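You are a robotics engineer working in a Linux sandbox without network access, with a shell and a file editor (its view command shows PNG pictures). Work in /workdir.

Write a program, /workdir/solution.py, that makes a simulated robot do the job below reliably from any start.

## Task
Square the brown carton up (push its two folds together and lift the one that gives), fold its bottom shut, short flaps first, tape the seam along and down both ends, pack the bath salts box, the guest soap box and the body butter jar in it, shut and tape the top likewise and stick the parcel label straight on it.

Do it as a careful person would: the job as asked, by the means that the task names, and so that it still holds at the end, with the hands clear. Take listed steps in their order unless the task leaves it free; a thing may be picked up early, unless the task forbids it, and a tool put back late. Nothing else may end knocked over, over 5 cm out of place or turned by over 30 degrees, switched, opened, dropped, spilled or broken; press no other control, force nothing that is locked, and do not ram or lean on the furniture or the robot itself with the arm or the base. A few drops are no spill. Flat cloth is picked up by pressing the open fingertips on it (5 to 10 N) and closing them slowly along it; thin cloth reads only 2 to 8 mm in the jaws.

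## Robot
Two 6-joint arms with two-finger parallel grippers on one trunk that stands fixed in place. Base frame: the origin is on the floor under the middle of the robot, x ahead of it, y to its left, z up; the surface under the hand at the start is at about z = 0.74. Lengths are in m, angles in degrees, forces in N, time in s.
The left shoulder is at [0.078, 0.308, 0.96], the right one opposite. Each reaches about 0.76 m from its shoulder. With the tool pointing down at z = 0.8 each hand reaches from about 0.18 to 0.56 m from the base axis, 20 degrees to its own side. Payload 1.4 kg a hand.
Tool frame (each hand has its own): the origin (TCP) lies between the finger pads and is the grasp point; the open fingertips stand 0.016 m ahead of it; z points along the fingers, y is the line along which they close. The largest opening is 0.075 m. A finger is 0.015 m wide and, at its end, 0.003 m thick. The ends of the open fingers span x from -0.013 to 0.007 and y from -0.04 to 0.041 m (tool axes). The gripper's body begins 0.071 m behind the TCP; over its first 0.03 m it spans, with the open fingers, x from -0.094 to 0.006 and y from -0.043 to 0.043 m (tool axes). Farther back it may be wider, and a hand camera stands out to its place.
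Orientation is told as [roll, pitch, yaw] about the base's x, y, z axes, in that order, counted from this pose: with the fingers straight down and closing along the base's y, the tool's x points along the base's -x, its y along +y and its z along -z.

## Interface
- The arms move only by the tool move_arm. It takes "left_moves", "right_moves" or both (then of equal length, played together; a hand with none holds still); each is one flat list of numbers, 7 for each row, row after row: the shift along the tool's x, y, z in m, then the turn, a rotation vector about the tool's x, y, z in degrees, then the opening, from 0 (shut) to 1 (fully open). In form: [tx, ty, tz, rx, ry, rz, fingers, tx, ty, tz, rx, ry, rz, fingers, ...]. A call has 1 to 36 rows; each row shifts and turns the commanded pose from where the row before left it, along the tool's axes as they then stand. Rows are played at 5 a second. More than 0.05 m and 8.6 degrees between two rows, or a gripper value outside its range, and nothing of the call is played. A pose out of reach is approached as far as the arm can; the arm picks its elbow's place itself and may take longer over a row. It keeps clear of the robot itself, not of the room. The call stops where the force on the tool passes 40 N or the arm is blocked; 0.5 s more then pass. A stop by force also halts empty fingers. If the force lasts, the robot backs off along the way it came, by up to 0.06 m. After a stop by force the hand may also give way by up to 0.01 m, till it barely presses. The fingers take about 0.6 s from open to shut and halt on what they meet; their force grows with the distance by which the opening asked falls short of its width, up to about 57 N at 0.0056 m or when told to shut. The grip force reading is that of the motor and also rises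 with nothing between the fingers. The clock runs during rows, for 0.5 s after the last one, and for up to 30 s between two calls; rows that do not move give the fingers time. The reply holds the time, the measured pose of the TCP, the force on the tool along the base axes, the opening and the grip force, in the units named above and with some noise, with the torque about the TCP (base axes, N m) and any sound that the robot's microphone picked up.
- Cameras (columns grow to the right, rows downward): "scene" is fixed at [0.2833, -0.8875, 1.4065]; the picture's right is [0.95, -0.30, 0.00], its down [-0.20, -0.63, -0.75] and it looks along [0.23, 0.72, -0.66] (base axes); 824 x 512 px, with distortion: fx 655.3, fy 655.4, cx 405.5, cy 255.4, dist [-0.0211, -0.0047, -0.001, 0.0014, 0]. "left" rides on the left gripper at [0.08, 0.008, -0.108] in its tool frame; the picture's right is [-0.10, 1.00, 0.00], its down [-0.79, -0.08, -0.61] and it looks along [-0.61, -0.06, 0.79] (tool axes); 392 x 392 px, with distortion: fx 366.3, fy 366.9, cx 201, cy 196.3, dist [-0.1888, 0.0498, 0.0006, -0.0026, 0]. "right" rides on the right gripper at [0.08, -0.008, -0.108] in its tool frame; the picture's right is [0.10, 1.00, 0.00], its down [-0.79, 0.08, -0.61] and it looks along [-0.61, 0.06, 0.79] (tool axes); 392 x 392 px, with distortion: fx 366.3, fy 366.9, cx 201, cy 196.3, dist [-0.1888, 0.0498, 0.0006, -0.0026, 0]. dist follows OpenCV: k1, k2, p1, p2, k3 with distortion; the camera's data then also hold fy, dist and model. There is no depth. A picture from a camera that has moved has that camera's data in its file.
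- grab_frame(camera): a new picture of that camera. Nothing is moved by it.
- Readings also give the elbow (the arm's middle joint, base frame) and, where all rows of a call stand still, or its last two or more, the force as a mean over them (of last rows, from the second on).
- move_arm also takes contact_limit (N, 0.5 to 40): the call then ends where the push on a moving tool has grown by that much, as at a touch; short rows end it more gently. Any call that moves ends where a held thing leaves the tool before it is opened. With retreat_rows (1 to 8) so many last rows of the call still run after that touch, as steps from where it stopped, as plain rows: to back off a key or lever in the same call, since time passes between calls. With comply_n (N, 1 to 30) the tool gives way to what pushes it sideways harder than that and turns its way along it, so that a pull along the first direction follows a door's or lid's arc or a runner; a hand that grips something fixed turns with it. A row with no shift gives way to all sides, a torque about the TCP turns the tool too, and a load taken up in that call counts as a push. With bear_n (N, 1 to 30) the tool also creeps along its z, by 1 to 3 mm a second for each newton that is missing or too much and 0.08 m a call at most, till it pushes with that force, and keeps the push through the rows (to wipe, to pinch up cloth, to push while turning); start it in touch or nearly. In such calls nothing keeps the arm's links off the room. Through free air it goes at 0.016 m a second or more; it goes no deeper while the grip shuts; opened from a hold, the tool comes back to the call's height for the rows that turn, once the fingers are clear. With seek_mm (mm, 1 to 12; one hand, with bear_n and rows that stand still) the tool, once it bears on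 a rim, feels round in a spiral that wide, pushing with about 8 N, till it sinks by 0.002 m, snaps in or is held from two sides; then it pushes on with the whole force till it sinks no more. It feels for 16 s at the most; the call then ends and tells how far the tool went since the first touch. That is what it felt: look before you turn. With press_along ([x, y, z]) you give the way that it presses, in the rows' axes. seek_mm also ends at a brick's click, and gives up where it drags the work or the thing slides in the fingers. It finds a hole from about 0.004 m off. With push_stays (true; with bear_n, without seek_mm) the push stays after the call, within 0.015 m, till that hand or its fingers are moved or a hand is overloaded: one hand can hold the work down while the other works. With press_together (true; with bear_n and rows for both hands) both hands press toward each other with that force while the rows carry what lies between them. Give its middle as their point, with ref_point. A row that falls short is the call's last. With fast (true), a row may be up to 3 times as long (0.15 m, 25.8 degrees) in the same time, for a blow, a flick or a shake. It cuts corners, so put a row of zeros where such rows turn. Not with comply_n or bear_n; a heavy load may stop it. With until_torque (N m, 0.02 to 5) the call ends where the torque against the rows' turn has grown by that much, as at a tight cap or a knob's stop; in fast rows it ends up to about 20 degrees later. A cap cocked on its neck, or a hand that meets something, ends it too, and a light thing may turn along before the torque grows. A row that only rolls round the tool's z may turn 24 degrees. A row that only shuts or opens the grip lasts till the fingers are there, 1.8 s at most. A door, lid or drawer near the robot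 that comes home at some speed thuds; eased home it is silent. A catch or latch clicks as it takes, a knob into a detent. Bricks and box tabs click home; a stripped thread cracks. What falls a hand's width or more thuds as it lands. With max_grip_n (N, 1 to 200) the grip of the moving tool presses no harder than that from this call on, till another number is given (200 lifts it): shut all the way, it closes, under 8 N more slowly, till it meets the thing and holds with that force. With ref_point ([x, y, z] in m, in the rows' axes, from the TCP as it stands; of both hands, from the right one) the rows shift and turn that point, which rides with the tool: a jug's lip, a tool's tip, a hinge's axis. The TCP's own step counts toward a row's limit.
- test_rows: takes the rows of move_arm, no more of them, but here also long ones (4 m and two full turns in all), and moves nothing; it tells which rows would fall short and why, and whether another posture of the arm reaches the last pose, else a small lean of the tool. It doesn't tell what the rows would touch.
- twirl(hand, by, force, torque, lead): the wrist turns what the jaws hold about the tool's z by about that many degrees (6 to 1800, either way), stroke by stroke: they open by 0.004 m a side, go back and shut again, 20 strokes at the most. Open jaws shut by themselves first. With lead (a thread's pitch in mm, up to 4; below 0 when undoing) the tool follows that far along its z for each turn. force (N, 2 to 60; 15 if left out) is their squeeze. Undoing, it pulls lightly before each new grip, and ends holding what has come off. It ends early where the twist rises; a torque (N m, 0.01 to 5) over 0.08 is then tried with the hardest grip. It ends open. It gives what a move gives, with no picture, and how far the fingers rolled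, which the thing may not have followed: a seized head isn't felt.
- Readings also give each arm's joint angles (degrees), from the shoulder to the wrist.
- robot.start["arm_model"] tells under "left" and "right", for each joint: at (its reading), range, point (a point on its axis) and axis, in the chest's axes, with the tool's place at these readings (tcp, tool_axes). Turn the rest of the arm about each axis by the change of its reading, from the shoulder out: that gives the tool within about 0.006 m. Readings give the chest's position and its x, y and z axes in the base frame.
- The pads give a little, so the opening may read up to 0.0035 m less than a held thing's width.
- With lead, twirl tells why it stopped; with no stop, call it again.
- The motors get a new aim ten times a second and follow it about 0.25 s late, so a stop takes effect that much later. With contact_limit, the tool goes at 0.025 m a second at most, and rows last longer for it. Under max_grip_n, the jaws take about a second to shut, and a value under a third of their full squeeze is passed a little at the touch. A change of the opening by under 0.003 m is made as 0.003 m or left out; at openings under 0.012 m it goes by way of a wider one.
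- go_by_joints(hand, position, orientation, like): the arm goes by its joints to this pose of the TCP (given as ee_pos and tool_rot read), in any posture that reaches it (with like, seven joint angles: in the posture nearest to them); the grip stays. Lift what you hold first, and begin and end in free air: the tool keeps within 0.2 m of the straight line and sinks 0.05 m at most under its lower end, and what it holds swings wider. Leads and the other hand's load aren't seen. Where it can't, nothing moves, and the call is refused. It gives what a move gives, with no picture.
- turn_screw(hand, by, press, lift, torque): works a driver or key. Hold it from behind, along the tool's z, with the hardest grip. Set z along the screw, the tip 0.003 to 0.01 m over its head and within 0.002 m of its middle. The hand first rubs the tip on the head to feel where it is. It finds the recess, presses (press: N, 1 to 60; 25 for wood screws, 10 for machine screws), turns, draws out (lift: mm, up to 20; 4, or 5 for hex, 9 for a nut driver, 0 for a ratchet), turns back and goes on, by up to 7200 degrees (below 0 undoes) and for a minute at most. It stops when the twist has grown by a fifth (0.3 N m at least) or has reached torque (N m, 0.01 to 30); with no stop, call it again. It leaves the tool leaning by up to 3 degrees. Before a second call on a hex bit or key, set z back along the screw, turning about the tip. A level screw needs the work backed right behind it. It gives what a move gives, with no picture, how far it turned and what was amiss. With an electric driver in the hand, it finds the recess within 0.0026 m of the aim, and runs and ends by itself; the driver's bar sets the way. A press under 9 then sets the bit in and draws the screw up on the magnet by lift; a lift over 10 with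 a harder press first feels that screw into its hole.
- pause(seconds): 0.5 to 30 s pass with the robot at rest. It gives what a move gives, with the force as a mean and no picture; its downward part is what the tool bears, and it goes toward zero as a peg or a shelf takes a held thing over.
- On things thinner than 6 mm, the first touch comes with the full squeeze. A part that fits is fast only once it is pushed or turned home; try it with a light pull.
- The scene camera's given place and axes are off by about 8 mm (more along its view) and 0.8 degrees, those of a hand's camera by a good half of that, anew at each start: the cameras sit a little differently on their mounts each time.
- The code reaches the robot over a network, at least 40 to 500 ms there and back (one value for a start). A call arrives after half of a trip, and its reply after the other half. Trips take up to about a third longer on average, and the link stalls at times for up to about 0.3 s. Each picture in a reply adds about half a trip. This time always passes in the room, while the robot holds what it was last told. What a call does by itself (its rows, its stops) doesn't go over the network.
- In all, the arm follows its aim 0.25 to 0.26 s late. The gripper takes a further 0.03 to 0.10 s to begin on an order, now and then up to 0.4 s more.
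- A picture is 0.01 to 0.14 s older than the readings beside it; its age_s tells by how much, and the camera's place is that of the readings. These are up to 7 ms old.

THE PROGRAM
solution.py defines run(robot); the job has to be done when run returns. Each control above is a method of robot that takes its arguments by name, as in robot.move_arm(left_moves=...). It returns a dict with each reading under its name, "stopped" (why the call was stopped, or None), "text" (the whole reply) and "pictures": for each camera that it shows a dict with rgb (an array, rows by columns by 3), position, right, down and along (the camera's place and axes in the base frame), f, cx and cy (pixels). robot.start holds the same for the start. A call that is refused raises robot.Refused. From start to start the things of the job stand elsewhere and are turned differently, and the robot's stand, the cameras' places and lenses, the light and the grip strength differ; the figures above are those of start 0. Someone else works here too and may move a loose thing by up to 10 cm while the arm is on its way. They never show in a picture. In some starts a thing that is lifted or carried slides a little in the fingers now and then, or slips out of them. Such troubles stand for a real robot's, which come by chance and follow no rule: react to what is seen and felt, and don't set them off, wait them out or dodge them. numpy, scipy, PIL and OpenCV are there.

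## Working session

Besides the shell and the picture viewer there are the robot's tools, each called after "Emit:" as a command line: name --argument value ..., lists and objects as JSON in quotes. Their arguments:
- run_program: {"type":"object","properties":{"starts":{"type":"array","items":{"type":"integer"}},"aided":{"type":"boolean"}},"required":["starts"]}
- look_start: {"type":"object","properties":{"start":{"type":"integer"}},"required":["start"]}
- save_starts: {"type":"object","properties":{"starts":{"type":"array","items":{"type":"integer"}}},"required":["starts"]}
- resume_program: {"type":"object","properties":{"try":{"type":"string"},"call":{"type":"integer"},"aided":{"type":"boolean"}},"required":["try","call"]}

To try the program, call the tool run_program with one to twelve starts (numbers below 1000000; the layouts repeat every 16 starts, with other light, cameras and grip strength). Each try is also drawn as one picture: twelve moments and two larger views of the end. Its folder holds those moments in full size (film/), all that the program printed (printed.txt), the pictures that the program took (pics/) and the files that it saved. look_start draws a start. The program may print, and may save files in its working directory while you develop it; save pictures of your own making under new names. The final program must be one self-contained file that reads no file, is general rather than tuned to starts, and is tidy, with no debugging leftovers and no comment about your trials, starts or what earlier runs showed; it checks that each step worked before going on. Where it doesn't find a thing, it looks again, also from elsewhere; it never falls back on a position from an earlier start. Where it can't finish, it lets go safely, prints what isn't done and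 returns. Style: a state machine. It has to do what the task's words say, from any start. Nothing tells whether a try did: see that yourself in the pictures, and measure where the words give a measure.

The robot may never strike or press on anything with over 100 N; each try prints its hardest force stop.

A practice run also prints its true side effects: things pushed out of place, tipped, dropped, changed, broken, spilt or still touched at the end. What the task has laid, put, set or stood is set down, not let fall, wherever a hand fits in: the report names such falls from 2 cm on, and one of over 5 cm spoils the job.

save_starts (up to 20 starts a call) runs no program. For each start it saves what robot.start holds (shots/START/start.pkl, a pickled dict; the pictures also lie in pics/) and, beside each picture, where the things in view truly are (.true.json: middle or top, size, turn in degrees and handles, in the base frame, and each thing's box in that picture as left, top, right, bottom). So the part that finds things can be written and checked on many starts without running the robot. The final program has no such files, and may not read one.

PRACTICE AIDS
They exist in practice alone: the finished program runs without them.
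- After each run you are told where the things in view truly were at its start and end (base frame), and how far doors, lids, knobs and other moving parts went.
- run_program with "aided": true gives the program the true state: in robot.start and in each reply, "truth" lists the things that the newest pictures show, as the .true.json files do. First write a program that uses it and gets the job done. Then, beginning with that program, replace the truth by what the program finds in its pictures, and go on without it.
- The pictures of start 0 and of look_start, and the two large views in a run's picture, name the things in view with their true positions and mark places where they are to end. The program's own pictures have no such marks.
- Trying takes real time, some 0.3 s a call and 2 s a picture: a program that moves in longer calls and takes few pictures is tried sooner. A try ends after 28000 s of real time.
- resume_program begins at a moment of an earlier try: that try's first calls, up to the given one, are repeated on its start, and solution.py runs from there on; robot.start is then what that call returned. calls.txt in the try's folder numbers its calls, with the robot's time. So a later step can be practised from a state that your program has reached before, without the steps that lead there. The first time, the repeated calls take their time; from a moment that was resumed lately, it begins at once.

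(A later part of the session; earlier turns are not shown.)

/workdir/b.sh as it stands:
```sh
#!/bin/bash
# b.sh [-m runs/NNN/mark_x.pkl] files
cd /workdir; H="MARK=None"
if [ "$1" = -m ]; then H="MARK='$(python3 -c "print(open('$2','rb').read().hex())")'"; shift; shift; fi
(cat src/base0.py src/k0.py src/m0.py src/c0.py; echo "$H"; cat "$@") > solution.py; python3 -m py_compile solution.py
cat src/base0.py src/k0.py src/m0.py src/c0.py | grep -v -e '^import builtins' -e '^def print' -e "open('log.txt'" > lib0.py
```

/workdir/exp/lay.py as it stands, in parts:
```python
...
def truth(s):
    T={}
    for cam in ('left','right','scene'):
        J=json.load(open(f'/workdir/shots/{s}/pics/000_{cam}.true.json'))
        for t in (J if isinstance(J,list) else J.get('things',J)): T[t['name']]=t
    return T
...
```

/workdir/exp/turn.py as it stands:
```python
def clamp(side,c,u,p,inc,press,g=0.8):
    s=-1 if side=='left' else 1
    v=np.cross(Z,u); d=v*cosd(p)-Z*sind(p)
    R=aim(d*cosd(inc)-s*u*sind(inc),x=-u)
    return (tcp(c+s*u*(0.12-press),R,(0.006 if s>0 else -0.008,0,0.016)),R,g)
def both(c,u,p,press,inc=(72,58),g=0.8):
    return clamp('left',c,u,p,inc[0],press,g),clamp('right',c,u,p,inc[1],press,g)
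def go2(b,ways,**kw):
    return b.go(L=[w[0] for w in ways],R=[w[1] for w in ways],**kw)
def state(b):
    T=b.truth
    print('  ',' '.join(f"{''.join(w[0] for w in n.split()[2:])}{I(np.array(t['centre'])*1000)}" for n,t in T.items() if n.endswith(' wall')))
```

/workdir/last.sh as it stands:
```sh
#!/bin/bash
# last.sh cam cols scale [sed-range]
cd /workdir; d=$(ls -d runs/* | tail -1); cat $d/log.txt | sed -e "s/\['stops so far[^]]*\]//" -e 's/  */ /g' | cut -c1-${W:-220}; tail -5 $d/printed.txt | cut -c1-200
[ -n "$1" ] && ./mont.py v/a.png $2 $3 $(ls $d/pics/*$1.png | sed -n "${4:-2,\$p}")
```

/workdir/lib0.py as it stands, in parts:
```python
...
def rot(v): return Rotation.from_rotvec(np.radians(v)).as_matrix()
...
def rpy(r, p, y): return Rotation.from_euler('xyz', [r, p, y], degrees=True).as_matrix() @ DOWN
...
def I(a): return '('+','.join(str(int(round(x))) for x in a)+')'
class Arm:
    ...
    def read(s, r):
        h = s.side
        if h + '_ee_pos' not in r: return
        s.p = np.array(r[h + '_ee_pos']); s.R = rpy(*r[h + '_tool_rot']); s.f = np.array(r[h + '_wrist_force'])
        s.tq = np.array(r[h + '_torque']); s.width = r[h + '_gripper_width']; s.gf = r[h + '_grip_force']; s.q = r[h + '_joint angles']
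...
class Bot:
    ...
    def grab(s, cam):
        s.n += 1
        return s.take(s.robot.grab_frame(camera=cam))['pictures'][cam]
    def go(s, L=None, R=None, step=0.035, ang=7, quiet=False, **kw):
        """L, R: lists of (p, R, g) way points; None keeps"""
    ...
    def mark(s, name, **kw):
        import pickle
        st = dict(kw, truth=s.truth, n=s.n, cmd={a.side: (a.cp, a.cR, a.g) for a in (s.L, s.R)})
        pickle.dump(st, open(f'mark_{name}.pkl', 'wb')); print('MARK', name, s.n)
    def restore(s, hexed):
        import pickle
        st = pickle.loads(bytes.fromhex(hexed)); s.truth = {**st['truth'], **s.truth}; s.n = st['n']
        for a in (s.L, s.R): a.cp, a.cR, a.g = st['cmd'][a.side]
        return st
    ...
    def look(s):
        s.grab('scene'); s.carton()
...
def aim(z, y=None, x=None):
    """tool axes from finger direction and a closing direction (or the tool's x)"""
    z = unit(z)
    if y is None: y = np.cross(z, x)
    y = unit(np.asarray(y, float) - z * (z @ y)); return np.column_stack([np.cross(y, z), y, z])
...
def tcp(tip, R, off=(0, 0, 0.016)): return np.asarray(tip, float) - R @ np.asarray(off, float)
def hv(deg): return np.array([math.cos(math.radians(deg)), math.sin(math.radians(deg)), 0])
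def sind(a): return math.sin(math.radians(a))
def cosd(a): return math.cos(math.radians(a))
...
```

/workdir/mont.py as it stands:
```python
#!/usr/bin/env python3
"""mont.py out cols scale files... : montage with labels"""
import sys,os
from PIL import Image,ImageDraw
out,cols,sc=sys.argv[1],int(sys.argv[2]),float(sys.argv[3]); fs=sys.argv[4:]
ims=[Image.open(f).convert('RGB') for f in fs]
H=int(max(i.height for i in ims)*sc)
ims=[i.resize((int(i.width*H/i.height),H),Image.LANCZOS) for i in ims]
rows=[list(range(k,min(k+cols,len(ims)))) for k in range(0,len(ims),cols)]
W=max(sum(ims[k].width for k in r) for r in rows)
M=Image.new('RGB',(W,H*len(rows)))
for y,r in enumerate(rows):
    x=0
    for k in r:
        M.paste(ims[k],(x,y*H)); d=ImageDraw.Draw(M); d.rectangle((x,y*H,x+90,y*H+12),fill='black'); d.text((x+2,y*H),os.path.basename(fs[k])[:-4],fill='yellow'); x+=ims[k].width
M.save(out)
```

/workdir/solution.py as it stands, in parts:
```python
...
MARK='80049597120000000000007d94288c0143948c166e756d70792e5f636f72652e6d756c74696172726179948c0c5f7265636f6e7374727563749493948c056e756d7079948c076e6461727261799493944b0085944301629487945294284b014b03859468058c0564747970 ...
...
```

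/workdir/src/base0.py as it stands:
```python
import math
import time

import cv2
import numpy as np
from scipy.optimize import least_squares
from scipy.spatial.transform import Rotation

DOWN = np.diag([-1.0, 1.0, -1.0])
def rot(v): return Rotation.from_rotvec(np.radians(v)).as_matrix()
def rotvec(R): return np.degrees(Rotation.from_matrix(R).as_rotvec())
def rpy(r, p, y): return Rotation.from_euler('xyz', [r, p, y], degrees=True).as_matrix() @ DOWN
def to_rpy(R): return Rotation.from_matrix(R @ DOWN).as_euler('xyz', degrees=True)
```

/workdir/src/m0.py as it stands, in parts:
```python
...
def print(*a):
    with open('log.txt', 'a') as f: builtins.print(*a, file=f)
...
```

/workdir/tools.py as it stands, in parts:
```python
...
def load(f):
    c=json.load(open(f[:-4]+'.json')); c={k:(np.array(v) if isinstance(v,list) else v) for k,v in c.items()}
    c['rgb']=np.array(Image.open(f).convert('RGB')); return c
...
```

```bash
cd /workdir && ./last.sh scene 4 0.45 '1,$p'
```

```text
 !! near left {'fin-jarb': -6}
#63 t85.6 L p(487,-15,829) e(-3,-1,-2) eR(0,2,-1) f(-2,1,5) w60 R p(443,-322,828) e(-3,3,-5) eR(1,2,1) f(-1,0,3) w60 
 carton (470,-162,742) -96.0 0 bbf=1 btf=-1 bw=99 fbf=1 ftf=1 lbf=1 ltf=1 lw=81 rbf=1 rw=81
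 !! near left {'fin-jarb': -6}
#65 t88.5 L p(498,-33,831) e(26,21,0) eR(0,0,8) f(-1,21,8) w60 R p(450,-294,831) e(12,-12,-2) eR(-1,0,-4) f(-5,-19,6) w60 
 carton (484,-163,742) -101.0 0 bbf=1 btf=-1 bw=88 fbf=1 ftf=1 lbf=1 ltf=1 lw=92 rbf=1 rw=92
 lw(507,-41,829) bw(485,-158,915) rw(462,-280,829)
MARK held 66
#67 t91.6 L p(494,-40,905) e(26,13,10) eR(0,-5,7) f(2,10,-1) w60 R p(443,-288,894) e(9,-6,-5) eR(-3,-2,-2) f(-2,-10,-2) w60 
 carton (473,-175,778) -104.0 18 bbf=1 btf=-1 bw=65 fbf=1 ftf=1 lbf=1 ltf=1 lw=115 rbf=1 rtf=1 rw=115
 lw(504,-54,901) bw(478,-157,951) rw(448,-279,828)
#69 t94.0 L p(477,-48,923) e(15,5,2) eR(0,-3,4) f(1,3,-2) w60 R p(434,-282,925) e(5,-1,-2) eR(0,-2,0) f(-1,-4,-4) w60 
 carton (452,-196,786) -106.0 22 bbf=1 btf=-1 bw=53 fbf=1 ftf=1 lbf=1 ltf=1 lw=127 rbf=1 rtf=1 rw=127
 lw(489,-67,915) bw(464,-156,954) rw(427,-285,826)
#71 t96.4 L p(461,-52,930) e(5,0,2) eR(0,-2,1) f(-6,4,0) w60 R p(431,-280,936) e(5,0,0) eR(0,-2,0) f(-4,1,2) w60 
 carton (444,-193,792) -103.0 25 bbf=1 btf=-1 bw=54 fbf=1 ftf=1 lbf=1 ltf=1 lw=126 rbf=1 rtf=1 rw=126
 lw(473,-70,928) bw(451,-163,962) rw(422,-286,827)
#73 t98.8 L p(454,-50,915) e(4,1,0) eR(0,-2,1) f(-7,4,-1) w60 R p(433,-277,932) e(10,3,9) eR(2,-4,-1) f(-2,1,5) w60 
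 carton (440,-193,791) -102.0 24 bbf=1 btf=-1 bw=53 fbf=1 ftf=1 lbf=1 ltf=1 lw=127 rbf=1 rtf=1 rw=127
 lw(467,-67,925) bw(448,-159,960) rw(421,-284,827)
#75 t100.8 L p(448,-48,882) e(-2,3,-3) eR(1,1,0) f(0,4,1) w60 R p(433,-270,916) e(10,9,22) eR(6,-3,-2) f(0,2,11) w60 
 carton (430,-219,777) -101.0 17 bbf=1 btf=-1 bw=45 fbf=1 ftf=1 lbf=1 ltf=1 lw=135 rbf=1 rtf=1 rw=135
#77 t103.2 L p(458,-5,882) e(2,-1,-4) eR(0,0,1) f(2,-2,-3) w60 R p(423,-324,894) e(6,2,0) eR(0,-1,-1) f(-4,4,1) w60 
 carton (416,-271,742) -95.0 0 bbf=1 btf=-1 bw=57 ftf=1 lbf=1 ltf=1 lw=123 rbf=1 rw=123
 lw(432,-104,814) bw(425,-178,888) rw(409,-346,816)
MARK stood 78
```

```bash
cd /workdir && cat > exp/f1.py <<'E'
def run(robot):
    b=Bot(robot)
    RL=aim([0.3,-0.5,-1],x=[-1,0,0]); pl=np.array([0.47,-0.10,0.75])
    P=np.array([0.47,-0.30,0.75])
    b.go(L=[(tcp(pl+0.05*Z,RL),RL,0),(tcp(pl-0.04*Z,RL),)],step=0.02)
    for name,R,g in (('end',rpy(0,0,0),0),('+x edge',rpy(0,-30,0),0),('-x edge',rpy(0,-30,-90)@rot([0,0,0]),0),('open end',rpy(0,0,0),0.8),('open -x',aim([0.3,0,-1],x=[0.3,-1,0])@rot([0,25,0]),0.8)):
        print(name,I(R[:,0]*100),I(R[:,2]*100))
        b.go(R=(tcp(P+0.04*Z,R),R,g),quiet=True)
        b.go(R=[(tcp(P+0.02*Z+[0,0.02,0],R),)],step=0.008)
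        b.go(R=[(tcp(P+0.02*Z-[0,0.02,0],R),)],step=0.008)
        b.go(R=(tcp(P-0.016*Z,R),),step=0.008)
        b.go(R=(tcp(P-0.016*Z+[0,0.05,0],R),),step=0.008)
        b.go(R=(tcp(P-0.016*Z-[0,0.05,0],R),),step=0.008)
        b.look()
        b.go(R=(tcp(P+0.04*Z,R),),quiet=True)
E
./b.sh exp/f1.py
```

```text
(no output)
```

Emit:
run_program --starts '[8]' --aided true

```text
start 8: the program ran to its end; ended at 85 s after 41 calls; force stops 5, the hardest at 54 N; side effects: none; picture: runs/020_start8/film.png
truly, at the start (base frame, m): brown carton middle [0.489, -0.187, 0.742], turned -89.0 degrees; bath salts box middle [0.554, 0.103, 0.763], turned -86.0 degrees; brown carton inside top [0.445, -0.187, 0.828], turned -89.0 degrees; guest soap box middle [0.457, 0.139, 0.759], turned -86.0 degrees; body butter jar middle [0.463, 0.042, 0.764], turned -86.0 degrees; parcel label middle [0.664, 0.054, 0.815], turned -90.0 degrees; brown carton left bottom flap middle [0.399, -0.153, 0.749], turned to 0.0 degrees (shut 90.0, open 0.0); brown carton front bottom flap middle [0.395, -0.188, 0.742], turned to 0.0 degrees (shut 90.0, open 0.0); brown carton left wall middle [0.488, -0.151, 0.749], turned to 2.0 degrees (shut 90.0, open 0.0); brown carton back bottom flap middle [0.398, -0.358, 0.752], turned to 0.0 degrees (shut 90.0, open 0.0); brown carton right bottom flap middle [0.403, -0.393, 0.745], turned to -0.0 degrees (shut 90.0, open 0.0); brown carton back wall middle [0.492, -0.356, 0.752], turned to 178.0 degrees (shut 90.0, open 0.0); brown carton left top flap middle [0.578, -0.15, 0.749], turned to 0.0 degrees (shut 90.0, open 0.0); brown carton front top flap middle [0.583, -0.185, 0.742], turned to 0.0 degrees (shut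 90.0, open 0.0); brown carton right wall middle [0.493, -0.392, 0.745], turned to 2.0 degrees (shut 90.0, open 0.0); brown carton back top flap middle [0.586, -0.355, 0.752], turned to 0.0 degrees (shut 90.0, open 0.0)
truly, at the end (base frame, m): bath salts box middle [0.554, 0.103, 0.763], turned -86.0 degrees; guest soap box middle [0.457, 0.139, 0.759], turned -86.0 degrees; body butter jar middle [0.463, 0.042, 0.764], turned -86.0 degrees; parcel label middle [0.664, 0.054, 0.815], turned -90.0 degrees; brown carton left wall middle [0.505, -0.153, 0.749], turned to 2.0 degrees (shut 90.0, open 0.0); brown carton left bottom flap middle [0.415, -0.154, 0.748], turned to 0.4 degrees (shut 90.0, open 0.0); brown carton back bottom flap middle [0.414, -0.359, 0.751], turned to 0.4 degrees (shut 90.0, open 0.0); brown carton back wall middle [0.508, -0.358, 0.752], turned to 178.0 degrees (shut 90.0, open 0.0); brown carton front bottom flap middle [0.411, -0.189, 0.742], turned to -0.1 degrees (shut 90.0, open 0.0); brown carton right bottom flap middle [0.418, -0.394, 0.745], turned to -0.0 degrees (shut 90.0, open 0.0); brown carton right wall middle [0.508, -0.393, 0.745], turned to 2.0 degrees (shut 90.0, open 0.0); brown carton left top flap middle [0.595, -0.151, 0.749], turned to 0.0 degrees (shut 90.0, open 0.0); brown carton front top flap middle [0.599, -0.186, 0.742], turned to 0.0 degrees (shut 90.0, open 0.0); brown carton back top flap middle [0.601, -0.356, 0.752], turned to 0.0 degrees (shut 90.0, open 0.0); brown carton right top flap middle [0.598, -0.391, 0.745], turned to 0.1 degrees (shut 90.0, open 0.0); toiletries tray middle [0.504, 0.1, 0.745], turned -86.0 degrees
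truly, parts that move: brown carton left bottom flap turns from 90 (shut) to 0 (open) degrees: 0 at the start, 0 to 0.6 on the way, 0.4 at the end; brown carton front bottom flap turns from 90 (shut) to 0 (open) degrees: 0 at the start, -0.1 to 0.2 on the way, -0.1 at the end; brown carton left wall turns from 90 (shut) to 0 (open) degrees: 2 at the start, 2 to 2 on the way, 2 at the end; brown carton back bottom flap turns from 90 (shut) to 0 (open) degrees: 0 at the start, 0 to 0.4 on the way, 0.4 at the end; brown carton right bottom flap turns from 90 (shut) to 0 (open) degrees: -0 at the start, -0 to 0.1 on the way, -0 at the end; brown carton back wall turns from 90 (shut) to 0 (open) degrees: 178 at the start, 178 to 178 on the way, 178 at the end; brown carton left top flap turns from 90 (shut) to 0 (open) degrees: 0 at the start, 0 to 0 on the way, 0 at the end; brown carton front top flap turns from 90 (shut) to 0 (open) degrees: 0 at the start, 0 to 0 on the way, 0 at the end
```

```bash
cd /workdir && ./last.sh
```

```text
#1 t7.7 L p(469,-112,754) e(3,-19,31) eR(-6,0,-1) f(-4,6,20) w0 
end (-100,0,0) (0,0,-100)
#3 t11.8 R p(469,-281,789) e(-1,-1,3) eR(0,0,0) f(0,0,3) w0 
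#4 t13.8 R p(469,-319,787) e(-1,1,1) eR(0,0,-1) f(-2,0,2) w0 
#5 t15.8 R p(468,-308,765) e(-2,-8,15) eR(-2,1,1) f(-1,-2,26) w0 
#6 t17.9 R p(467,-296,764) e(-3,-46,14) eR(-12,1,4) f(-4,-13,19) w0 
#7 t21.3 R p(468,-313,766) e(-2,37,16) eR(10,1,-3) f(0,12,23) w0 
 carton (502,-211,742) -88.0 0 bw=178 lw=2 rw=2
+x edge (-87,0,-50) (50,0,-87)
#11 t26.6 R p(460,-280,785) e(-2,0,1) eR(0,1,1) f(0,0,3) w0 
#12 t28.6 R p(460,-322,784) e(-2,-2,1) eR(0,0,-1) f(-3,1,1) w0 
#13 t30.7 R p(462,-311,765) e(0,-11,17) eR(-2,0,0) f(-6,0,13) w0 stopped in row 6 (right hand): the force on the tool passed its limit at 42 N (the readings are from after the stop); the commanded pose is now the measure
#14 t33.1 R p(462,-300,760) e(0,-50,12) eR(-15,0,-2) f(-11,-12,28) w0 
#15 t35.0 R p(463,-309,763) e(1,41,15) eR(-9,-1,-3) f(-10,2,17) w0 stopped in row 6 (right hand): the force on the tool passed its limit at 46 N (the readings are from after the stop); the commanded pose is now the measu
 carton (504,-212,742) -88.0 0 bw=178 lw=2 rw=2
-x edge (0,87,-50) (0,-50,-87)
#19 t41.6 R p(466,-273,780) e(-4,-1,-4) eR(0,1,0) f(-6,-1,2) w0 
#20 t43.6 R p(466,-311,777) e(-4,1,-7) eR(1,1,-1) f(6,2,-2) w0 
#21 t45.7 R p(464,-305,761) e(-6,-13,14) eR(-4,2,1) f(-2,1,29) w0 
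#22 t47.8 R p(466,-282,764) e(-4,-39,16) eR(-11,1,2) f(-3,-11,16) w0 
#23 t50.8 R p(466,-292,766) e(-4,50,18) eR(4,1,1) f(-3,2,17) w0 stopped in row 11 (right hand): the force on the tool passed its limit at 44 N (the readings are from after the stop); the commanded pose is now the measure
 carton (506,-205,742) -88.0 0 bw=178 lw=2 rw=2
open end (-100,0,0) (0,0,-100)
#27 t58.1 R p(466,-286,782) e(-4,-6,-5) eR(-1,1,0) f(-1,-2,2) w60 
#28 t60.1 R p(464,-324,780) e(-6,-4,-6) eR(-1,1,-1) f(3,0,1) w60 
#29 t62.1 R p(459,-316,762) e(-11,-16,12) eR(-3,3,1) f(4,-7,32) w60 
#30 t64.2 R p(459,-300,766) e(-11,-50,16) eR(-12,3,4) f(0,-14,32) w58 
#31 t67.6 R p(458,-321,764) e(-11,29,13) eR(7,3,-4) f(1,14,30) w59 
 carton (508,-198,744) -90.0 1 bw=178 lw=2 rw=2
open -x (12,-87,48) (37,-41,-83)
#35 t75.0 R p(459,-277,775) e(-5,-3,-8) eR(0,2,0) f(-4,-4,2) w60 
#36 t77.0 R p(457,-318,776) e(-7,-5,-8) eR(-1,1,-1) f(3,1,-3) w60 
 !! near right {'body-table': 0}
#37 t79.8 R p(462,-312,772) e(-2,-18,25) eR(-9,3,2) f(4,2,7) w60 stopped in row 6 (right hand): the force on the tool passed its limit at 47 N (the readings are from after the stop); the commanded pose is now the measure
 !! near right {'body-table': -9}
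#38 t81.8 R p(464,-289,776) e(0,-45,29) eR(-6,2,2) f(0,-8,17) w60 ['right hand out of reach, approached as far as the arm can: row 6 (row 6: the arm would meet the other arm; short by 0.007 m and 0.0 degrees)']
 !! near right {'body-table': -15}
#39 t83.5 R p(465,-294,775) e(1,50,27) eR(1,0,0) f(-2,4,19) w60 stopped in row 5 (right hand): the force on the tool passed its limit at 54 N (the readings are from after the stop); the commanded pose is now the measured
 carton (505,-188,742) -89.0 0 bw=178 lbf=1 lw=2 rw=2
```

```bash
cd /workdir && cat > exp/sq.py <<'E'
def square(b):
    c=b.truth['brown carton']; u=hv(c['yaw']); v=np.cross(Z,u); O=np.array(c['centre'])-0.12*u-0.02*v; O[2]=0.74
    RL=aim(-Z+0.55*u+0.45*v,-u)
    RR=aim(-Z-0.15*u+0.35*v,x=-u)
    F=O+0.41*u; H=O+0.24*u-0.015*u
    pl=O-0.010*u
    off=(0.006,0,0.016)
    b.go(L=(tcp(pl+0.12*Z,RL),RL,0),R=(tcp(F+0.015*u+0.12*Z,RR,off),RR,0),quiet=True)
    b.go(L=(tcp(pl+0.02*Z,RL),),R=(tcp(F+0.015*u+0.02*Z,RR,off),),quiet=True)
    b.go(L=(tcp(pl-0.012*Z,RL),),R=(tcp(F+0.015*u+0.001*Z,RR,off),),step=0.006,quiet=True)
    b.go(R=(tcp(F-0.03*u+0.001*Z,RR,off),),step=0.006,quiet=True)
    b.go(L=(tcp(pl-0.012*Z+0.018*u,RL),),R=(tcp(F-0.10*u+0.035*Z-0.012*v,RR,off),),step=0.006)
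    b.go(L=(tcp(pl-0.005*Z,RL),),R=(tcp(F-0.06*u+0.05*Z,RR,off),),step=0.01)
    b.look()
    ways=[]
    for a in (30,45,60,72):
        R=aim(-Z-(0.15-a/200)*u+(0.35+a/300)*v,x=-u)
        ways.append((tcp(H-0.015*u+0.17*(cosd(a)*u+sind(a)*Z)-(0.005+a*0.0002)*Z,R,off),R))
    b.go(R=ways,step=0.01); b.look()
    R=aim(-Z+0.25*u+0.6*v,x=-u)
    def arc(a,dz=0.024,du=0.012): return (tcp(H-du*u+0.17*(cosd(a)*u+sind(a)*Z)-dz*Z,R,off),R)
    RL=aim(-Z+0.75*u+0.45*v,-u)
    b.go(L=(tcp(O-0.003*u,RL),RL),R=arc(82),step=0.01)
    b.go(R=arc(94),step=0.01); b.look()
    b.go(L=[(b.L.cp-0.03*u+0.04*Z,),(b.L.cp-0.2*u+0.2*Z-0.05*v,)],quiet=True)
    b.go(R=[arc(110),arc(125)],step=0.01); b.look()
    p0=b.R.cp.copy()
    def at(a,du):
        p=p0+du*u; p[2]=p0[2]+0.17*(sind(a)-sind(125)); return (p,)
    b.go(R=[at(140,0.02),at(150,0.04),at(158,0.05)],step=0.008); b.look()
    b.go(R=[at(a,0.05+0.17*(cosd(a)-cosd(158))) for a in (145,130,115,100)],step=0.015,quiet=True)
    b.go(R=(b.R.cp+0.04*Z+0.02*u,),quiet=True); b.look()
    b.mark('square')
E
cat > exp/t3.py <<'E'
def run(robot):
    b=Bot(robot); square(b)
    c=b.truth['brown carton']; u=hv(c['yaw']); v=np.cross(Z,u); C=np.array(c['centre']); C[2]=0.74+0.092
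    P=0.022
    go2(b,[both(C+0.15*Z,u,40,-0.07),both(C+0.01*Z,u,15,-0.05),both(C,u,15,-0.02)]); b.look()
    C=C-0.012*v
    go2(b,[both(C,u,15,P)],step=0.005); b.look(); state(b)
    b.mark('held',C=C,u=u)
    for f in (20,40,60,80):
        h=0.085*cosd(f)+0.139*sind(f)+0.025
        c=C-0.02*v*f/80; c[2]=0.74+h+0.005*cosd(f)
        go2(b,[both(c,u,15+f,P,(72,58-f/10))],step=0.008,ang=3.5); b.look(); state(b)
    c[2]=0.74+0.148
    go2(b,[both(c,u,97,P,(72,50))],step=0.008); b.look()
    go2(b,[both(c,u,97,-0.025,(72,50))],step=0.008); b.look(); state(b)
    b.mark('stood',C=c,u=u)
E
./b.sh exp/sq.py exp/turn.py exp/t3.py
```

```text
(no output)
```

Emit:
run_program --starts '[5]' --aided true

```text
start 5: the program ran to its end; ended at 53 s after 36 calls; force stops 0; side effects: none; picture: runs/021_start5/film.png
truly, at the start (base frame, m): brown carton middle [0.511, -0.173, 0.742], turned -94.0 degrees; bath salts box middle [0.54, 0.1, 0.763], turned -90.0 degrees; brown carton inside top [0.466, -0.17, 0.828], turned -94.0 degrees; guest soap box middle [0.445, 0.142, 0.759], turned -90.0 degrees; body butter jar middle [0.445, 0.045, 0.764], turned -90.0 degrees; parcel label middle [0.684, 0.07, 0.815], turned -90.0 degrees; brown carton left bottom flap middle [0.424, -0.132, 0.749], turned to 0.0 degrees (shut 90.0, open 0.0); brown carton front bottom flap middle [0.417, -0.166, 0.742], turned to 0.0 degrees (shut 90.0, open 0.0); brown carton back bottom flap middle [0.406, -0.336, 0.752], turned to 0.0 degrees (shut 90.0, open 0.0); brown carton left wall middle [0.513, -0.138, 0.749], turned to 2.0 degrees (shut 90.0, open 0.0); brown carton right bottom flap middle [0.408, -0.371, 0.745], turned to -0.0 degrees (shut 90.0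, open 0.0); brown carton back wall middle [0.5, -0.342, 0.752], turned to 178.0 degrees (shut 90.0, open 0.0); brown carton right wall middle [0.497, -0.377, 0.745], turned to 2.0 degrees (shut 90.0, open 0.0); brown carton left top flap middle [0.603, -0.144, 0.749], turned to 0.0 degrees (shut 90.0, open 0.0); brown carton front top flap middle [0.605, -0.179, 0.742], turned to 0.0 degrees (shut 90.0, open 0.0); toiletries tray middle [0.49, 0.1, 0.745], turned -90.0 degrees
truly, at the end (base frame, m): brown carton middle [0.461, -0.145, 0.876], turned -66.0 degrees; bath salts box middle [0.551, 0.064, 0.763], turned -90.0 degrees; brown carton inside top [0.54, -0.11, 0.921], turned -66.0 degrees; guest soap box middle [0.446, 0.143, 0.759], turned -90.0 degrees; body butter jar middle [0.446, 0.053, 0.764], turned -90.0 degrees; parcel label middle [0.684, 0.07, 0.815], turned -90.0 degrees; brown carton left wall middle [0.498, -0.048, 0.876], turned to 56.0 degrees (shut 90.0, open 0.0); brown carton left bottom flap middle [0.498, -0.048, 0.966], turned to 1.0 degrees (shut 90.0, open 0.0); brown carton right wall middle [0.594, -0.271, 0.876], turned to 56.0 degrees (shut 90.0, open 0.0); brown carton right bottom flap middle [0.594, -0.271, 0.966], turned to 0.1 degrees (shut 90.0, open 0.0); toiletries tray middle [0.491, 0.101, 0.745], turned -90.0 degrees; brown carton front bottom flap middle [0.461, -0.145, 0.97], turned to 0.1 degrees (shut 90.0, open 0.0); brown carton right top flap middle [0.594, -0.271, 0.787], turned to -0.0 degrees (shut 90.0, open 0.0); brown carton front top flap middle [0.461, -0.145, 0.783], turned to 0.6 degrees (shut 90.0, open 0.0); brown carton back wall middle [0.631, -0.173, 0.876], turned to 124.0 degrees (shut 90.0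, open 0.0); label feeder middle [0.71, 0.07, 0.777], turned -90.0 degrees
truly, parts that move: brown carton left bottom flap turns from 90 (shut) to 0 (open) degrees: 0 at the start, 0 to 4 on the way, 1 at the end; brown carton front bottom flap turns from 90 (shut) to 0 (open) degrees: 0 at the start, 0 to 1.8 on the way, 0.1 at the end; brown carton back bottom flap turns from 90 (shut) to 0 (open) degrees: 0 at the start, -0.6 to 0.2 on the way, 0.1 at the end; brown carton left wall turns from 90 (shut) to 0 (open) degrees: 2 at the start, 2 to 135 on the way, 56 at the end; brown carton right bottom flap turns from 90 (shut) to 0 (open) degrees: -0 at the start, -0 to 0.1 on the way, 0.1 at the end; brown carton back wall turns from 90 (shut) to 0 (open) degrees: 178 at the start, 45 to 178 on the way, 124 at the end; brown carton right wall turns from 90 (shut) to 0 (open) degrees: 2 at the start, 2 to 135 on the way, 56 at the end; brown carton left top flap turns from 90 (shut) to 0 (open) degrees: 0 at the start, 0 to 1.3 on the way, 0.4 at the end
```

```bash
cd /workdir && ./last.sh scene 4 0.45 '1,$p'
```

```text
 !! near left {'fin-trayt': 1}
 !! near right {'body-handle': -3, 'fin-handle': 1}
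 !! near right {'fin-handle': 1, 'body-handle': -2}
#5 t12.6 L p(504,-38,756) e(11,15,15) eR(2,-1,1) f(-6,20,31) w0 R p(473,-430,784) e(12,-62,-6) eR(-16,-1,-6) f(0,-24,0) w0 
#6 t14.2 L p(507,-34,763) e(13,0,15) eR(-1,-2,1) f(0,6,19) w0 R p(478,-435,801) e(8,-26,-3) eR(-7,-1,-3) f(-5,-4,1) w0 
 carton (526,-154,743) -95.0 1 bw=163 lw=17 rw=17
#8 t18.3 R p(488,-325,907) e(16,-9,11) eR(-2,-4,-1) f(4,-4,6) w0 
 carton (527,-156,742) -94.0 0 bw=105 lw=75 rw=75
#10 t19.5 L p(507,-33,764) e(13,6,11) eR(1,-2,2) f(-2,10,20) w0 R p(488,-293,908) e(14,-3,9) eR(0,-4,-1) f(-4,-3,2) w0 
#11 t20.9 R p(485,-268,905) e(9,-14,5) eR(-3,-2,-2) f(-5,-8,2) w0 
 carton (526,-158,742) -96.0 0 bw=85 lw=95 rw=95
#14 t25.9 R p(485,-172,870) e(2,-3,1) eR(-1,0,0) f(-5,-4,1) w0 
 carton (520,-141,744) -99.0 1 bbf=-1 btf=-1 bw=51 fbf=1 lbf=3 lw=129 rw=129
#16 t29.0 R p(488,-222,802) e(8,-3,8) eR(0,-2,-2) f(-4,-1,11) w0 
 carton (519,-146,746) -99.0 2 btf=-1 bw=45 fbf=2 lbf=2 lw=135 rw=135
 carton (518,-149,742) -100.0 0 btf=-1 bw=103 fbf=1 lbf=1 lw=77 rw=77
MARK square 20
 !! near left {'fin-boxb': -4}
#21 t38.5 L p(547,5,840) e(-1,-1,9) eR(0,-2,-1) f(-5,4,8) w60 R p(487,-300,831) e(-1,2,-2) eR(1,1,1) f(-1,-1,2) w60 
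 carton (520,-141,742) -99.0 0 btf=-1 bw=98 fbf=1 lbf=2 ltf=1 lw=82 rw=82
 !! near left {'fin-boxb': -4}
#23 t41.0 L p(556,-12,842) e(27,21,11) eR(0,-3,7) f(3,16,5) w60 R p(493,-273,831) e(10,-13,-2) eR(0,1,-4) f(-5,-17,3) w60 
 carton (533,-141,742) -102.0 0 btf=-1 bw=90 fbf=1 lbf=4 ltf=1 lw=91 rw=91
 lw(558,-21,829) bw(533,-140,915) rw(508,-260,829)
MARK held 24
#25 t43.6 L p(527,-29,889) e(3,3,-6) eR(1,0,2) f(1,0,-4) w60 R p(482,-260,895) e(3,-1,-4) eR(0,0,-1) f(0,0,-5) w60 
 carton (520,-140,844) -76.0 36 btf=-1 bw=128 ftf=2 lbf=1 lw=52 rw=52
 lw(527,-45,869) bw(586,-161,1003) rw(579,-256,978)
#27 t45.7 L p(520,-29,918) e(2,2,-4) eR(1,-1,1) f(0,0,-4) w60 R p(477,-258,925) e(3,0,-2) eR(0,0,0) f(0,-1,-3) w60 
 carton (494,-135,870) -70.0 52 btf=-1 bw=132 ftf=2 lbf=1 lw=48 rw=48
 lw(518,-48,895) bw(621,-183,978) rw(598,-270,953)
#29 t47.6 L p(516,-29,930) e(4,1,3) eR(0,-2,0) f(-8,3,0) w60 R p(475,-257,936) e(4,0,0) eR(0,-2,0) f(-6,2,0) w60 
 carton (458,-136,876) -67.0 90 btf=-1 bw=128 ftf=1 lbf=1 lw=52 rw=52
 lw(496,-44,876) bw(626,-177,876) rw(589,-268,876)
#31 t49.4 L p(509,-30,916) e(2,0,1) eR(0,-2,0) f(-7,0,1) w60 R p(471,-255,924) e(4,1,1) eR(0,-2,0) f(-6,3,0) w60 
 carton (461,-145,876) -66.0 90 btf=-1 bw=124 ftf=1 lbf=1 lw=56 rw=56
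 lw(498,-48,876) bw(631,-173,876) rw(594,-271,876)
#33 t51.0 L p(506,-29,886) e(0,0,1) eR(1,-1,0) f(-3,1,2) w60 R p(468,-255,897) e(1,1,3) eR(0,-1,0) f(-2,0,3) w60 
 carton (461,-145,876) -66.0 90 btf=-1 bw=124 ftf=1 lbf=1 lw=56 rw=56
#35 t52.9 L p(516,17,885) e(1,0,0) eR(0,-1,0) f(-11,-1,1) w60 R p(463,-301,895) e(4,1,2) eR(0,-1,0) f(-6,4,2) w60 
 carton (461,-145,876) -66.0 90 btf=-1 bw=124 ftf=1 lbf=1 lw=56 rw=56
 lw(498,-48,876) bw(631,-173,876) rw(594,-271,876)
MARK stood 36
```

```bash
cd /workdir && cat > exp/t4.py <<'E'
def run(robot):
    b=Bot(robot); st=b.restore(MARK); u=st['u']; C=st['C']; v=np.cross(Z,u)
    P=0.018
    for h in (0.03,0.06,0.09):
        go2(b,[both(C+h*Z,u,15,P)],step=0.008); b.look(); state(b)
    C=C+0.09*Z-0.03*v
    go2(b,[both(C,u,15,P)],step=0.008); b.look(); state(b)
    for f in (10,20,30,50,70):
        go2(b,[both(C,u,15+f,P)],step=0.015,ang=3.5); b.look(); state(b)
E
./b.sh -m runs/021_start5/mark_held.pkl exp/turn.py exp/t4.py
```

```text
(no output)
```

Emit:
resume_program --try "runs/021_start5" --call 24 --aided true

```text
start 5: the program ran to its end; ended at 55 s after 18 calls; force stops 0; side effects: pc carton is still touched; pc carton right is still touched; pc carton left is still touched; pc carton right bottom is still touched; picture: runs/022_start5/film.png
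truly, at the start (base frame, m): brown carton middle [0.511, -0.173, 0.742], turned -94.0 degrees; bath salts box middle [0.54, 0.1, 0.763], turned -90.0 degrees; brown carton inside top [0.466, -0.17, 0.828], turned -94.0 degrees; guest soap box middle [0.445, 0.142, 0.759], turned -90.0 degrees; body butter jar middle [0.445, 0.045, 0.764], turned -90.0 degrees; parcel label middle [0.684, 0.07, 0.815], turned -90.0 degrees; brown carton left bottom flap middle [0.424, -0.132, 0.749], turned to 0.0 degrees (shut 90.0, open 0.0); brown carton front bottom flap middle [0.417, -0.166, 0.742], turned to 0.0 degrees (shut 90.0, open 0.0); brown carton back bottom flap middle [0.406, -0.336, 0.752], turned to 0.0 degrees (shut 90.0, open 0.0); brown carton left wall middle [0.513, -0.138, 0.749], turned to 2.0 degrees (shut 90.0, open 0.0); brown carton right bottom flap middle [0.408, -0.371, 0.745], turned to -0.0 degrees (shut 90.0, open 0.0); brown carton back wall middle [0.5, -0.342, 0.752], turned to 178.0 degrees (shut 90.0, open 0.0); brown carton right wall middle [0.497, -0.377, 0.745], turned to 2.0 degrees (shut 90.0, open 0.0); brown carton left top flap middle [0.603, -0.144, 0.749], turned to 0.0 degrees (shut 90.0, open 0.0); brown carton front top flap middle [0.605, -0.179, 0.742], turned to 0.0 degrees (shut 90.0, open 0.0); toiletries tray middle [0.49, 0.1, 0.745], turned -90.0 degrees
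truly, at the end (base frame, m): brown carton middle [0.449, -0.135, 0.874], turned -67.0 degrees; bath salts box middle [0.551, 0.064, 0.763], turned -90.0 degrees; brown carton inside top [0.52, -0.105, 0.934], turned -67.0 degrees; guest soap box middle [0.446, 0.143, 0.759], turned -90.0 degrees; parcel label middle [0.684, 0.07, 0.815], turned -90.0 degrees; brown carton left wall middle [0.487, -0.037, 0.888], turned to 56.8 degrees (shut 90.0, open 0.0); brown carton left bottom flap middle [0.471, -0.045, 0.976], turned to 1.2 degrees (shut 90.0, open 0.0); brown carton left top flap middle [0.503, -0.031, 0.8], turned to 0.4 degrees (shut 90.0, open 0.0); brown carton right bottom flap middle [0.563, -0.269, 0.976], turned to 0.2 degrees (shut 90.0, open 0.0); brown carton front bottom flap middle [0.433, -0.142, 0.966], turned to 0.1 degrees (shut 90.0, open 0.0); brown carton right wall middle [0.58, -0.262, 0.887], turned to 56.8 degrees (shut 90.0, open 0.0); brown carton front top flap middle [0.468, -0.127, 0.782], turned to 2.3 degrees (shut 90.0, open 0.0); brown carton back wall middle [0.617, -0.165, 0.902], turned to 123.2 degrees (shut 90.0, open 0.0); brown carton back bottom flap middle [0.601, -0.172, 0.994], turned to 0.2 degrees (shut 90.0, open 0.0); brown carton right top flap middle [0.596, -0.256, 0.799], turned to -0.0 degrees (shut 90.0, open 0.0); toiletries tray middle [0.491, 0.101, 0.745], turned -90.0 degrees
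truly, parts that move: brown carton left bottom flap turns from 90 (shut) to 0 (open) degrees: 0 at the start, 0 to 4 on the way, 1.2 at the end; brown carton front bottom flap turns from 90 (shut) to 0 (open) degrees: 0 at the start, 0 to 1.8 on the way, 0.1 at the end; brown carton back bottom flap turns from 90 (shut) to 0 (open) degrees: 0 at the start, -0.6 to 0.2 on the way, 0.2 at the end; brown carton left wall turns from 90 (shut) to 0 (open) degrees: 2 at the start, 2 to 135 on the way, 56.8 at the end; brown carton right bottom flap turns from 90 (shut) to 0 (open) degrees: -0 at the start, -0 to 0.3 on the way, 0.2 at the end; brown carton back wall turns from 90 (shut) to 0 (open) degrees: 178 at the start, 45 to 178 on the way, 123.2 at the end; brown carton right wall turns from 90 (shut) to 0 (open) degrees: 2 at the start, 2 to 135 on the way, 56.8 at the end; brown carton left top flap turns from 90 (shut) to 0 (open) degrees: 0 at the start, 0 to 1.3 on the way, 0.4 at the end
```

```bash
cd /workdir && ./last.sh scene 4 0.45 '1,$p'
```

```text
#25 t42.4 L p(552,-9,850) e(22,20,-11) eR(1,1,8) f(8,9,-7) w60 R p(495,-273,860) e(12,-10,-3) eR(-1,0,-4) f(0,-11,-5) w60 
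 carton (533,-141,758) -101.0 6 btf=-1 bw=96 fbf=1 lbf=3 ltf=1 lw=84 rw=84
 lw(555,-21,831) bw(531,-139,931) rw(508,-259,858)
#27 t43.9 L p(552,-9,880) e(23,20,-12) eR(1,2,8) f(9,9,-8) w60 R p(493,-273,891) e(11,-10,-1) eR(-1,0,-4) f(1,-10,-4) w60 
 carton (532,-140,788) -102.0 7 btf=-1 bw=97 fbf=1 lbf=1 ltf=1 lw=83 rw=83
 lw(556,-21,860) bw(530,-139,961) rw(506,-258,889)
#29 t45.4 L p(553,-9,909) e(23,21,-12) eR(1,2,8) f(8,9,-6) w60 R p(493,-272,921) e(11,-9,-2) eR(0,0,-4) f(0,-11,-3) w60 
 carton (532,-140,817) -102.0 7 btf=-1 bw=97 fbf=1 lbf=1 ltf=1 lw=83 rw=83
 lw(556,-21,889) bw(530,-138,991) rw(506,-258,919)
#31 t46.8 L p(521,-3,902) e(21,21,-20) eR(2,4,8) f(9,11,-6) w60 R p(464,-267,918) e(12,-9,-5) eR(0,2,-4) f(1,-11,-2) w60 
 carton (499,-133,812) -101.0 8 btf=-1 bw=98 fbf=1 lbf=1 ltf=1 lw=82 rw=82
 lw(524,-15,882) bw(503,-134,985) rw(478,-252,915)
#33 t48.2 L p(521,-4,905) e(22,21,-16) eR(3,2,8) f(4,10,-7) w60 R p(463,-267,921) e(10,-9,-3) eR(-1,0,-3) f(-3,-9,-4) w60 
 carton (485,-133,814) -101.0 11 btf=-1 bw=96 fbf=1 lbf=1 ltf=1 lw=84 rw=84
 lw(523,-15,886) bw(513,-135,986) rw(475,-253,914)
#35 t49.4 L p(519,-6,905) e(19,19,-15) eR(3,0,7) f(2,7,-6) w60 R p(462,-265,921) e(9,-7,-3) eR(-1,-1,-2) f(-2,-5,-4) w60 
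 carton (473,-133,853) -97.0 29 btf=-1 bw=111 fbf=1 lbf=1 ltf=1 lw=69 rw=69
 lw(513,-23,890) bw(524,-137,1018) rw(484,-247,982)
#37 t50.7 L p(503,-22,917) e(4,2,-3) eR(0,-1,1) f(-2,1,-4) w60 R p(458,-260,925) e(4,-2,0) eR(0,-1,0) f(-2,-1,-2) w60 
 carton (480,-136,866) -73.0 46 btf=-1 bw=125 fbf=1 ftf=2 lbf=1 lw=55 rw=55
 lw(500,-38,890) bw(585,-157,1001) rw(564,-255,978)
#39 t52.6 L p(504,-23,923) e(5,1,3) eR(0,-2,0) f(-8,2,1) w60 R p(459,-259,926) e(4,0,0) eR(0,-1,0) f(-5,2,1) w60 
 carton (461,-133,873) -70.0 71 btf=-1 bw=125 ftf=2 lbf=1 lw=55 rw=55
 lw(500,-40,894) bw(620,-176,926) rw(581,-269,905)
#41 t54.4 L p(502,-23,920) e(4,1,1) eR(0,-2,0) f(-8,2,1) w60 R p(461,-258,931) e(6,0,5) eR(1,-3,0) f(-3,2,4) w60 
 carton (450,-135,874) -67.0 79 btf=-1 bw=123 ftf=2 lbf=1 lw=57 rw=57
 lw(488,-37,888) bw(618,-165,902) rw(580,-262,887)
```

```bash
cd /workdir && cat > exp/t4.py <<'E'
def run(robot):
    b=Bot(robot); st=b.restore(MARK); u=st['u']; C=st['C']; v=np.cross(Z,u)
    P=0.018
    C=C+0.09*Z-0.03*v
    for f in (12,14,16,18,20,23,26,30,35,40):
        go2(b,[both(C,u,15+f,P)],step=0.015,ang=3.5); b.grab('right'); print(I(b.R.q),I(b.L.q),b.R.gf,b.L.gf,b.R.tq); state(b)
E
python3 - <<'E'
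import pickle
st=pickle.load(open('/workdir/runs/021_start5/mark_held.pkl','rb'))
import sys; sys.path.insert(0,'/workdir')
exec(open('/workdir/lib0.py').read()); exec(open('/workdir/exp/turn.py').read())
u=st['u'];v=np.cross(Z,u);C=st['C']+0.09*Z-0.03*v
l,r=both(C,u,25,0.018); st['cmd']={'left':l,'right':r}; st['n']=34
pickle.dump(st,open('/tmp/m.pkl','wb'))
E
./b.sh -m /tmp/m.pkl exp/turn.py exp/t4.py
```

```text
(no output)
```

Emit:
resume_program --try "runs/022_start5" --call 34 --aided true

```text
start 5: the program ran to its end; ended at 57 s after 20 calls; force stops 0; side effects: pc carton right is still touched; pc carton left is still touched; pc carton right bottom is still touched; picture: runs/023_start5/film.png
truly, at the start (base frame, m): brown carton middle [0.511, -0.173, 0.742], turned -94.0 degrees; bath salts box middle [0.54, 0.1, 0.763], turned -90.0 degrees; brown carton inside top [0.466, -0.17, 0.828], turned -94.0 degrees; guest soap box middle [0.445, 0.142, 0.759], turned -90.0 degrees; body butter jar middle [0.445, 0.045, 0.764], turned -90.0 degrees; parcel label middle [0.684, 0.07, 0.815], turned -90.0 degrees; brown carton left bottom flap middle [0.424, -0.132, 0.749], turned to 0.0 degrees (shut 90.0, open 0.0); brown carton front bottom flap middle [0.417, -0.166, 0.742], turned to 0.0 degrees (shut 90.0, open 0.0); brown carton back bottom flap middle [0.406, -0.336, 0.752], turned to 0.0 degrees (shut 90.0, open 0.0); brown carton left wall middle [0.513, -0.138, 0.749], turned to 2.0 degrees (shut 90.0, open 0.0); brown carton right bottom flap middle [0.408, -0.371, 0.745], turned to -0.0 degrees (shut 90.0, open 0.0); brown carton back wall middle [0.5, -0.342, 0.752], turned to 178.0 degrees (shut 90.0,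 open 0.0); brown carton right wall middle [0.497, -0.377, 0.745], turned to 2.0 degrees (shut 90.0, open 0.0); brown carton left top flap middle [0.603, -0.144, 0.749], turned to 0.0 degrees (shut 90.0, open 0.0); brown carton front top flap middle [0.605, -0.179, 0.742], turned to 0.0 degrees (shut 90.0, open 0.0); toiletries tray middle [0.49, 0.1, 0.745], turned -90.0 degrees
truly, at the end (base frame, m): brown carton middle [0.474, -0.131, 0.868], turned -71.0 degrees; bath salts box middle [0.551, 0.064, 0.763], turned -90.0 degrees; brown carton inside top [0.495, -0.096, 0.956], turned -71.0 degrees; guest soap box middle [0.446, 0.143, 0.759], turned -90.0 degrees; body butter jar middle [0.446, 0.052, 0.764], turned -90.0 degrees; parcel label middle [0.684, 0.07, 0.815], turned -90.0 degrees; brown carton left wall middle [0.497, -0.037, 0.894], turned to 53.4 degrees (shut 90.0, open 0.0); brown carton left bottom flap middle [0.431, -0.04, 0.955], turned to 1.2 degrees (shut 90.0, open 0.0); brown carton left top flap middle [0.562, -0.036, 0.833], turned to 0.6 degrees (shut 90.0, open 0.0); brown carton right bottom flap middle [0.503, -0.26, 1.026], turned to 0.1 degrees (shut 90.0, open 0.0); brown carton right wall middle [0.569, -0.258, 0.965], turned to 53.4 degrees (shut 90.0, open 0.0); brown carton front bottom flap middle [0.406, -0.133, 0.932], turned to 1.1 degrees (shut 90.0, open 0.0); brown carton front top flap middle [0.544, -0.129, 0.804], turned to 1.5 degrees (shut 90.0, open 0.0); brown carton back bottom flap middle [0.522, -0.165, 1.055], turned to 0.2 degrees (shut 90.0, open 0.0); brown carton back wall middle [0.591, -0.163, 0.991], turned to 126.6 degrees (shut 90.0, open 0.0); brown carton right top flap middle [0.634, -0.256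, 0.903], turned to -0.0 degrees (shut 90.0, open 0.0)
truly, parts that move: brown carton left bottom flap turns from 90 (shut) to 0 (open) degrees: 0 at the start, 0 to 4 on the way, 1.2 at the end; brown carton front bottom flap turns from 90 (shut) to 0 (open) degrees: 0 at the start, 0 to 1.2 on the way, 1.1 at the end; brown carton back bottom flap turns from 90 (shut) to 0 (open) degrees: 0 at the start, 0 to 0.2 on the way, 0.2 at the end; brown carton left wall turns from 90 (shut) to 0 (open) degrees: 2 at the start, 2 to 90.6 on the way, 53.4 at the end; brown carton right bottom flap turns from 90 (shut) to 0 (open) degrees: -0 at the start, -0 to 0.1 on the way, 0.1 at the end; brown carton back wall turns from 90 (shut) to 0 (open) degrees: 178 at the start, 89.5 to 178 on the way, 126.6 at the end; brown carton right wall turns from 90 (shut) to 0 (open) degrees: 2 at the start, 2 to 90.6 on the way, 53.4 at the end; brown carton left top flap turns from 90 (shut) to 0 (open) degrees: 0 at the start, 0 to 1.3 on the way, 0.6 at the end
```

```bash
cd /workdir && ./last.sh right 5 0.7 '1,$p'
```

```text
#35 t49.0 L p(521,-4,903) e(21,21,-18) eR(3,2,8) f(2,10,-7) w60 R p(463,-267,920) e(10,-9,-3) eR(-1,0,-3) f(-1,-10,-4) w60 
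(-20,27,0,133,-36,26,81) (22,38,0,116,-45,38,-77) 0.2 0.1 [ 0.12 -0.13 -0.19]
 lw(522,-15,885) bw(515,-135,984) rw(475,-253,913)
#37 t49.9 L p(520,-4,904) e(20,20,-17) eR(3,2,8) f(3,12,-7) w60 R p(463,-267,921) e(10,-9,-3) eR(-1,-1,-3) f(-2,-10,-3) w60 
(-20,26,0,132,-32,26,81) (22,37,0,115,-42,38,-77) 0.3 0.1 [ 0.14 -0.13 -0.13]
 lw(522,-15,885) bw(517,-136,984) rw(474,-253,913)
#39 t50.7 L p(520,-4,902) e(21,20,-18) eR(3,2,8) f(3,12,-7) w60 R p(462,-266,922) e(9,-8,-2) eR(-1,-1,-2) f(-2,-10,-2) w60 
(-20,26,0,131,-27,26,79) (22,37,0,114,-40,38,-76) 0.0 0.1 [ 0.16 -0.13 -0.16]
 lw(521,-15,884) bw(519,-135,982) rw(473,-252,913)
#41 t51.6 L p(520,-4,902) e(20,21,-19) eR(4,1,8) f(3,11,-7) w60 R p(462,-266,922) e(9,-8,-2) eR(-1,-1,-2) f(-3,-11,-3) w60 
(-20,26,0,130,-24,26,79) (22,36,0,114,-38,38,-75) 0.0 0.1 [ 0.1 -0.12 -0.09]
 lw(520,-15,884) bw(518,-133,985) rw(466,-250,920)
#43 t52.4 L p(503,-21,916) e(3,3,-5) eR(1,-1,1) f(0,0,-5) w60 R p(458,-260,921) e(4,-1,-3) eR(0,0,-1) f(0,0,-3) w60 
(-19,25,0,129,-20,26,79) (23,36,0,112,-37,31,-75) 0.1 0.1 [ 0.03 -0.04 -0.12]
 lw(503,-38,884) bw(574,-162,1002) rw(552,-257,976)
#45 t53.3 L p(502,-22,917) e(3,2,-3) eR(0,-1,1) f(1,0,-5) w60 R p(458,-259,922) e(5,-1,-2) eR(0,0,-1) f(0,0,-5) w60 
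(-19,25,0,127,-14,26,78) (23,36,0,111,-34,31,-74) 0.2 0.2 [ 0.01 -0.05 -0.03]
 lw(502,-38,885) bw(576,-160,1003) rw(556,-256,978)
#47 t54.1 L p(503,-22,918) e(4,3,-2) eR(0,-1,1) f(0,0,-4) w60 R p(458,-259,923) e(5,0,-1) eR(0,-1,0) f(-1,-1,-2) w60 
(-19,25,0,126,-10,26,78) (23,35,0,110,-31,30,-73) 0.1 0.0 [ 0.03 -0.02 -0.02]
 lw(501,-38,886) bw(578,-159,1003) rw(558,-256,978)
#49 t55.2 L p(503,-22,917) e(4,3,-3) eR(1,-1,1) f(0,1,-3) w60 R p(457,-258,925) e(3,0,0) eR(0,-1,0) f(-3,0,0) w60 
(-19,25,0,123,-2,26,76) (23,35,0,108,-26,30,-72) 0.1 0.0 [ 0.08 -0.04 0. ]
 lw(499,-37,887) bw(578,-158,1002) rw(559,-255,977)
#51 t56.2 L p(504,-22,919) e(5,3,-1) eR(0,-2,1) f(-2,0,-2) w60 R p(457,-259,925) e(3,0,1) eR(0,-1,0) f(-4,2,1) w60 
(-19,25,0,121,5,27,76) (23,35,0,105,-20,29,-70) 0.1 0.3 [ 0.09 -0.04 -0.01]
 lw(499,-37,890) bw(584,-161,997) rw(563,-257,971)
#53 t57.3 L p(504,-22,922) e(5,2,2) eR(0,-2,1) f(-7,2,1) w60 R p(457,-259,926) e(3,0,1) eR(0,-1,0) f(-5,2,1) w60 
(-19,26,0,118,13,28,75) (22,35,0,102,-14,28,-68) 0.0 0.0 [ 0.1 -0.08 -0.04]
 lw(497,-37,894) bw(591,-164,991) rw(569,-258,965)
```

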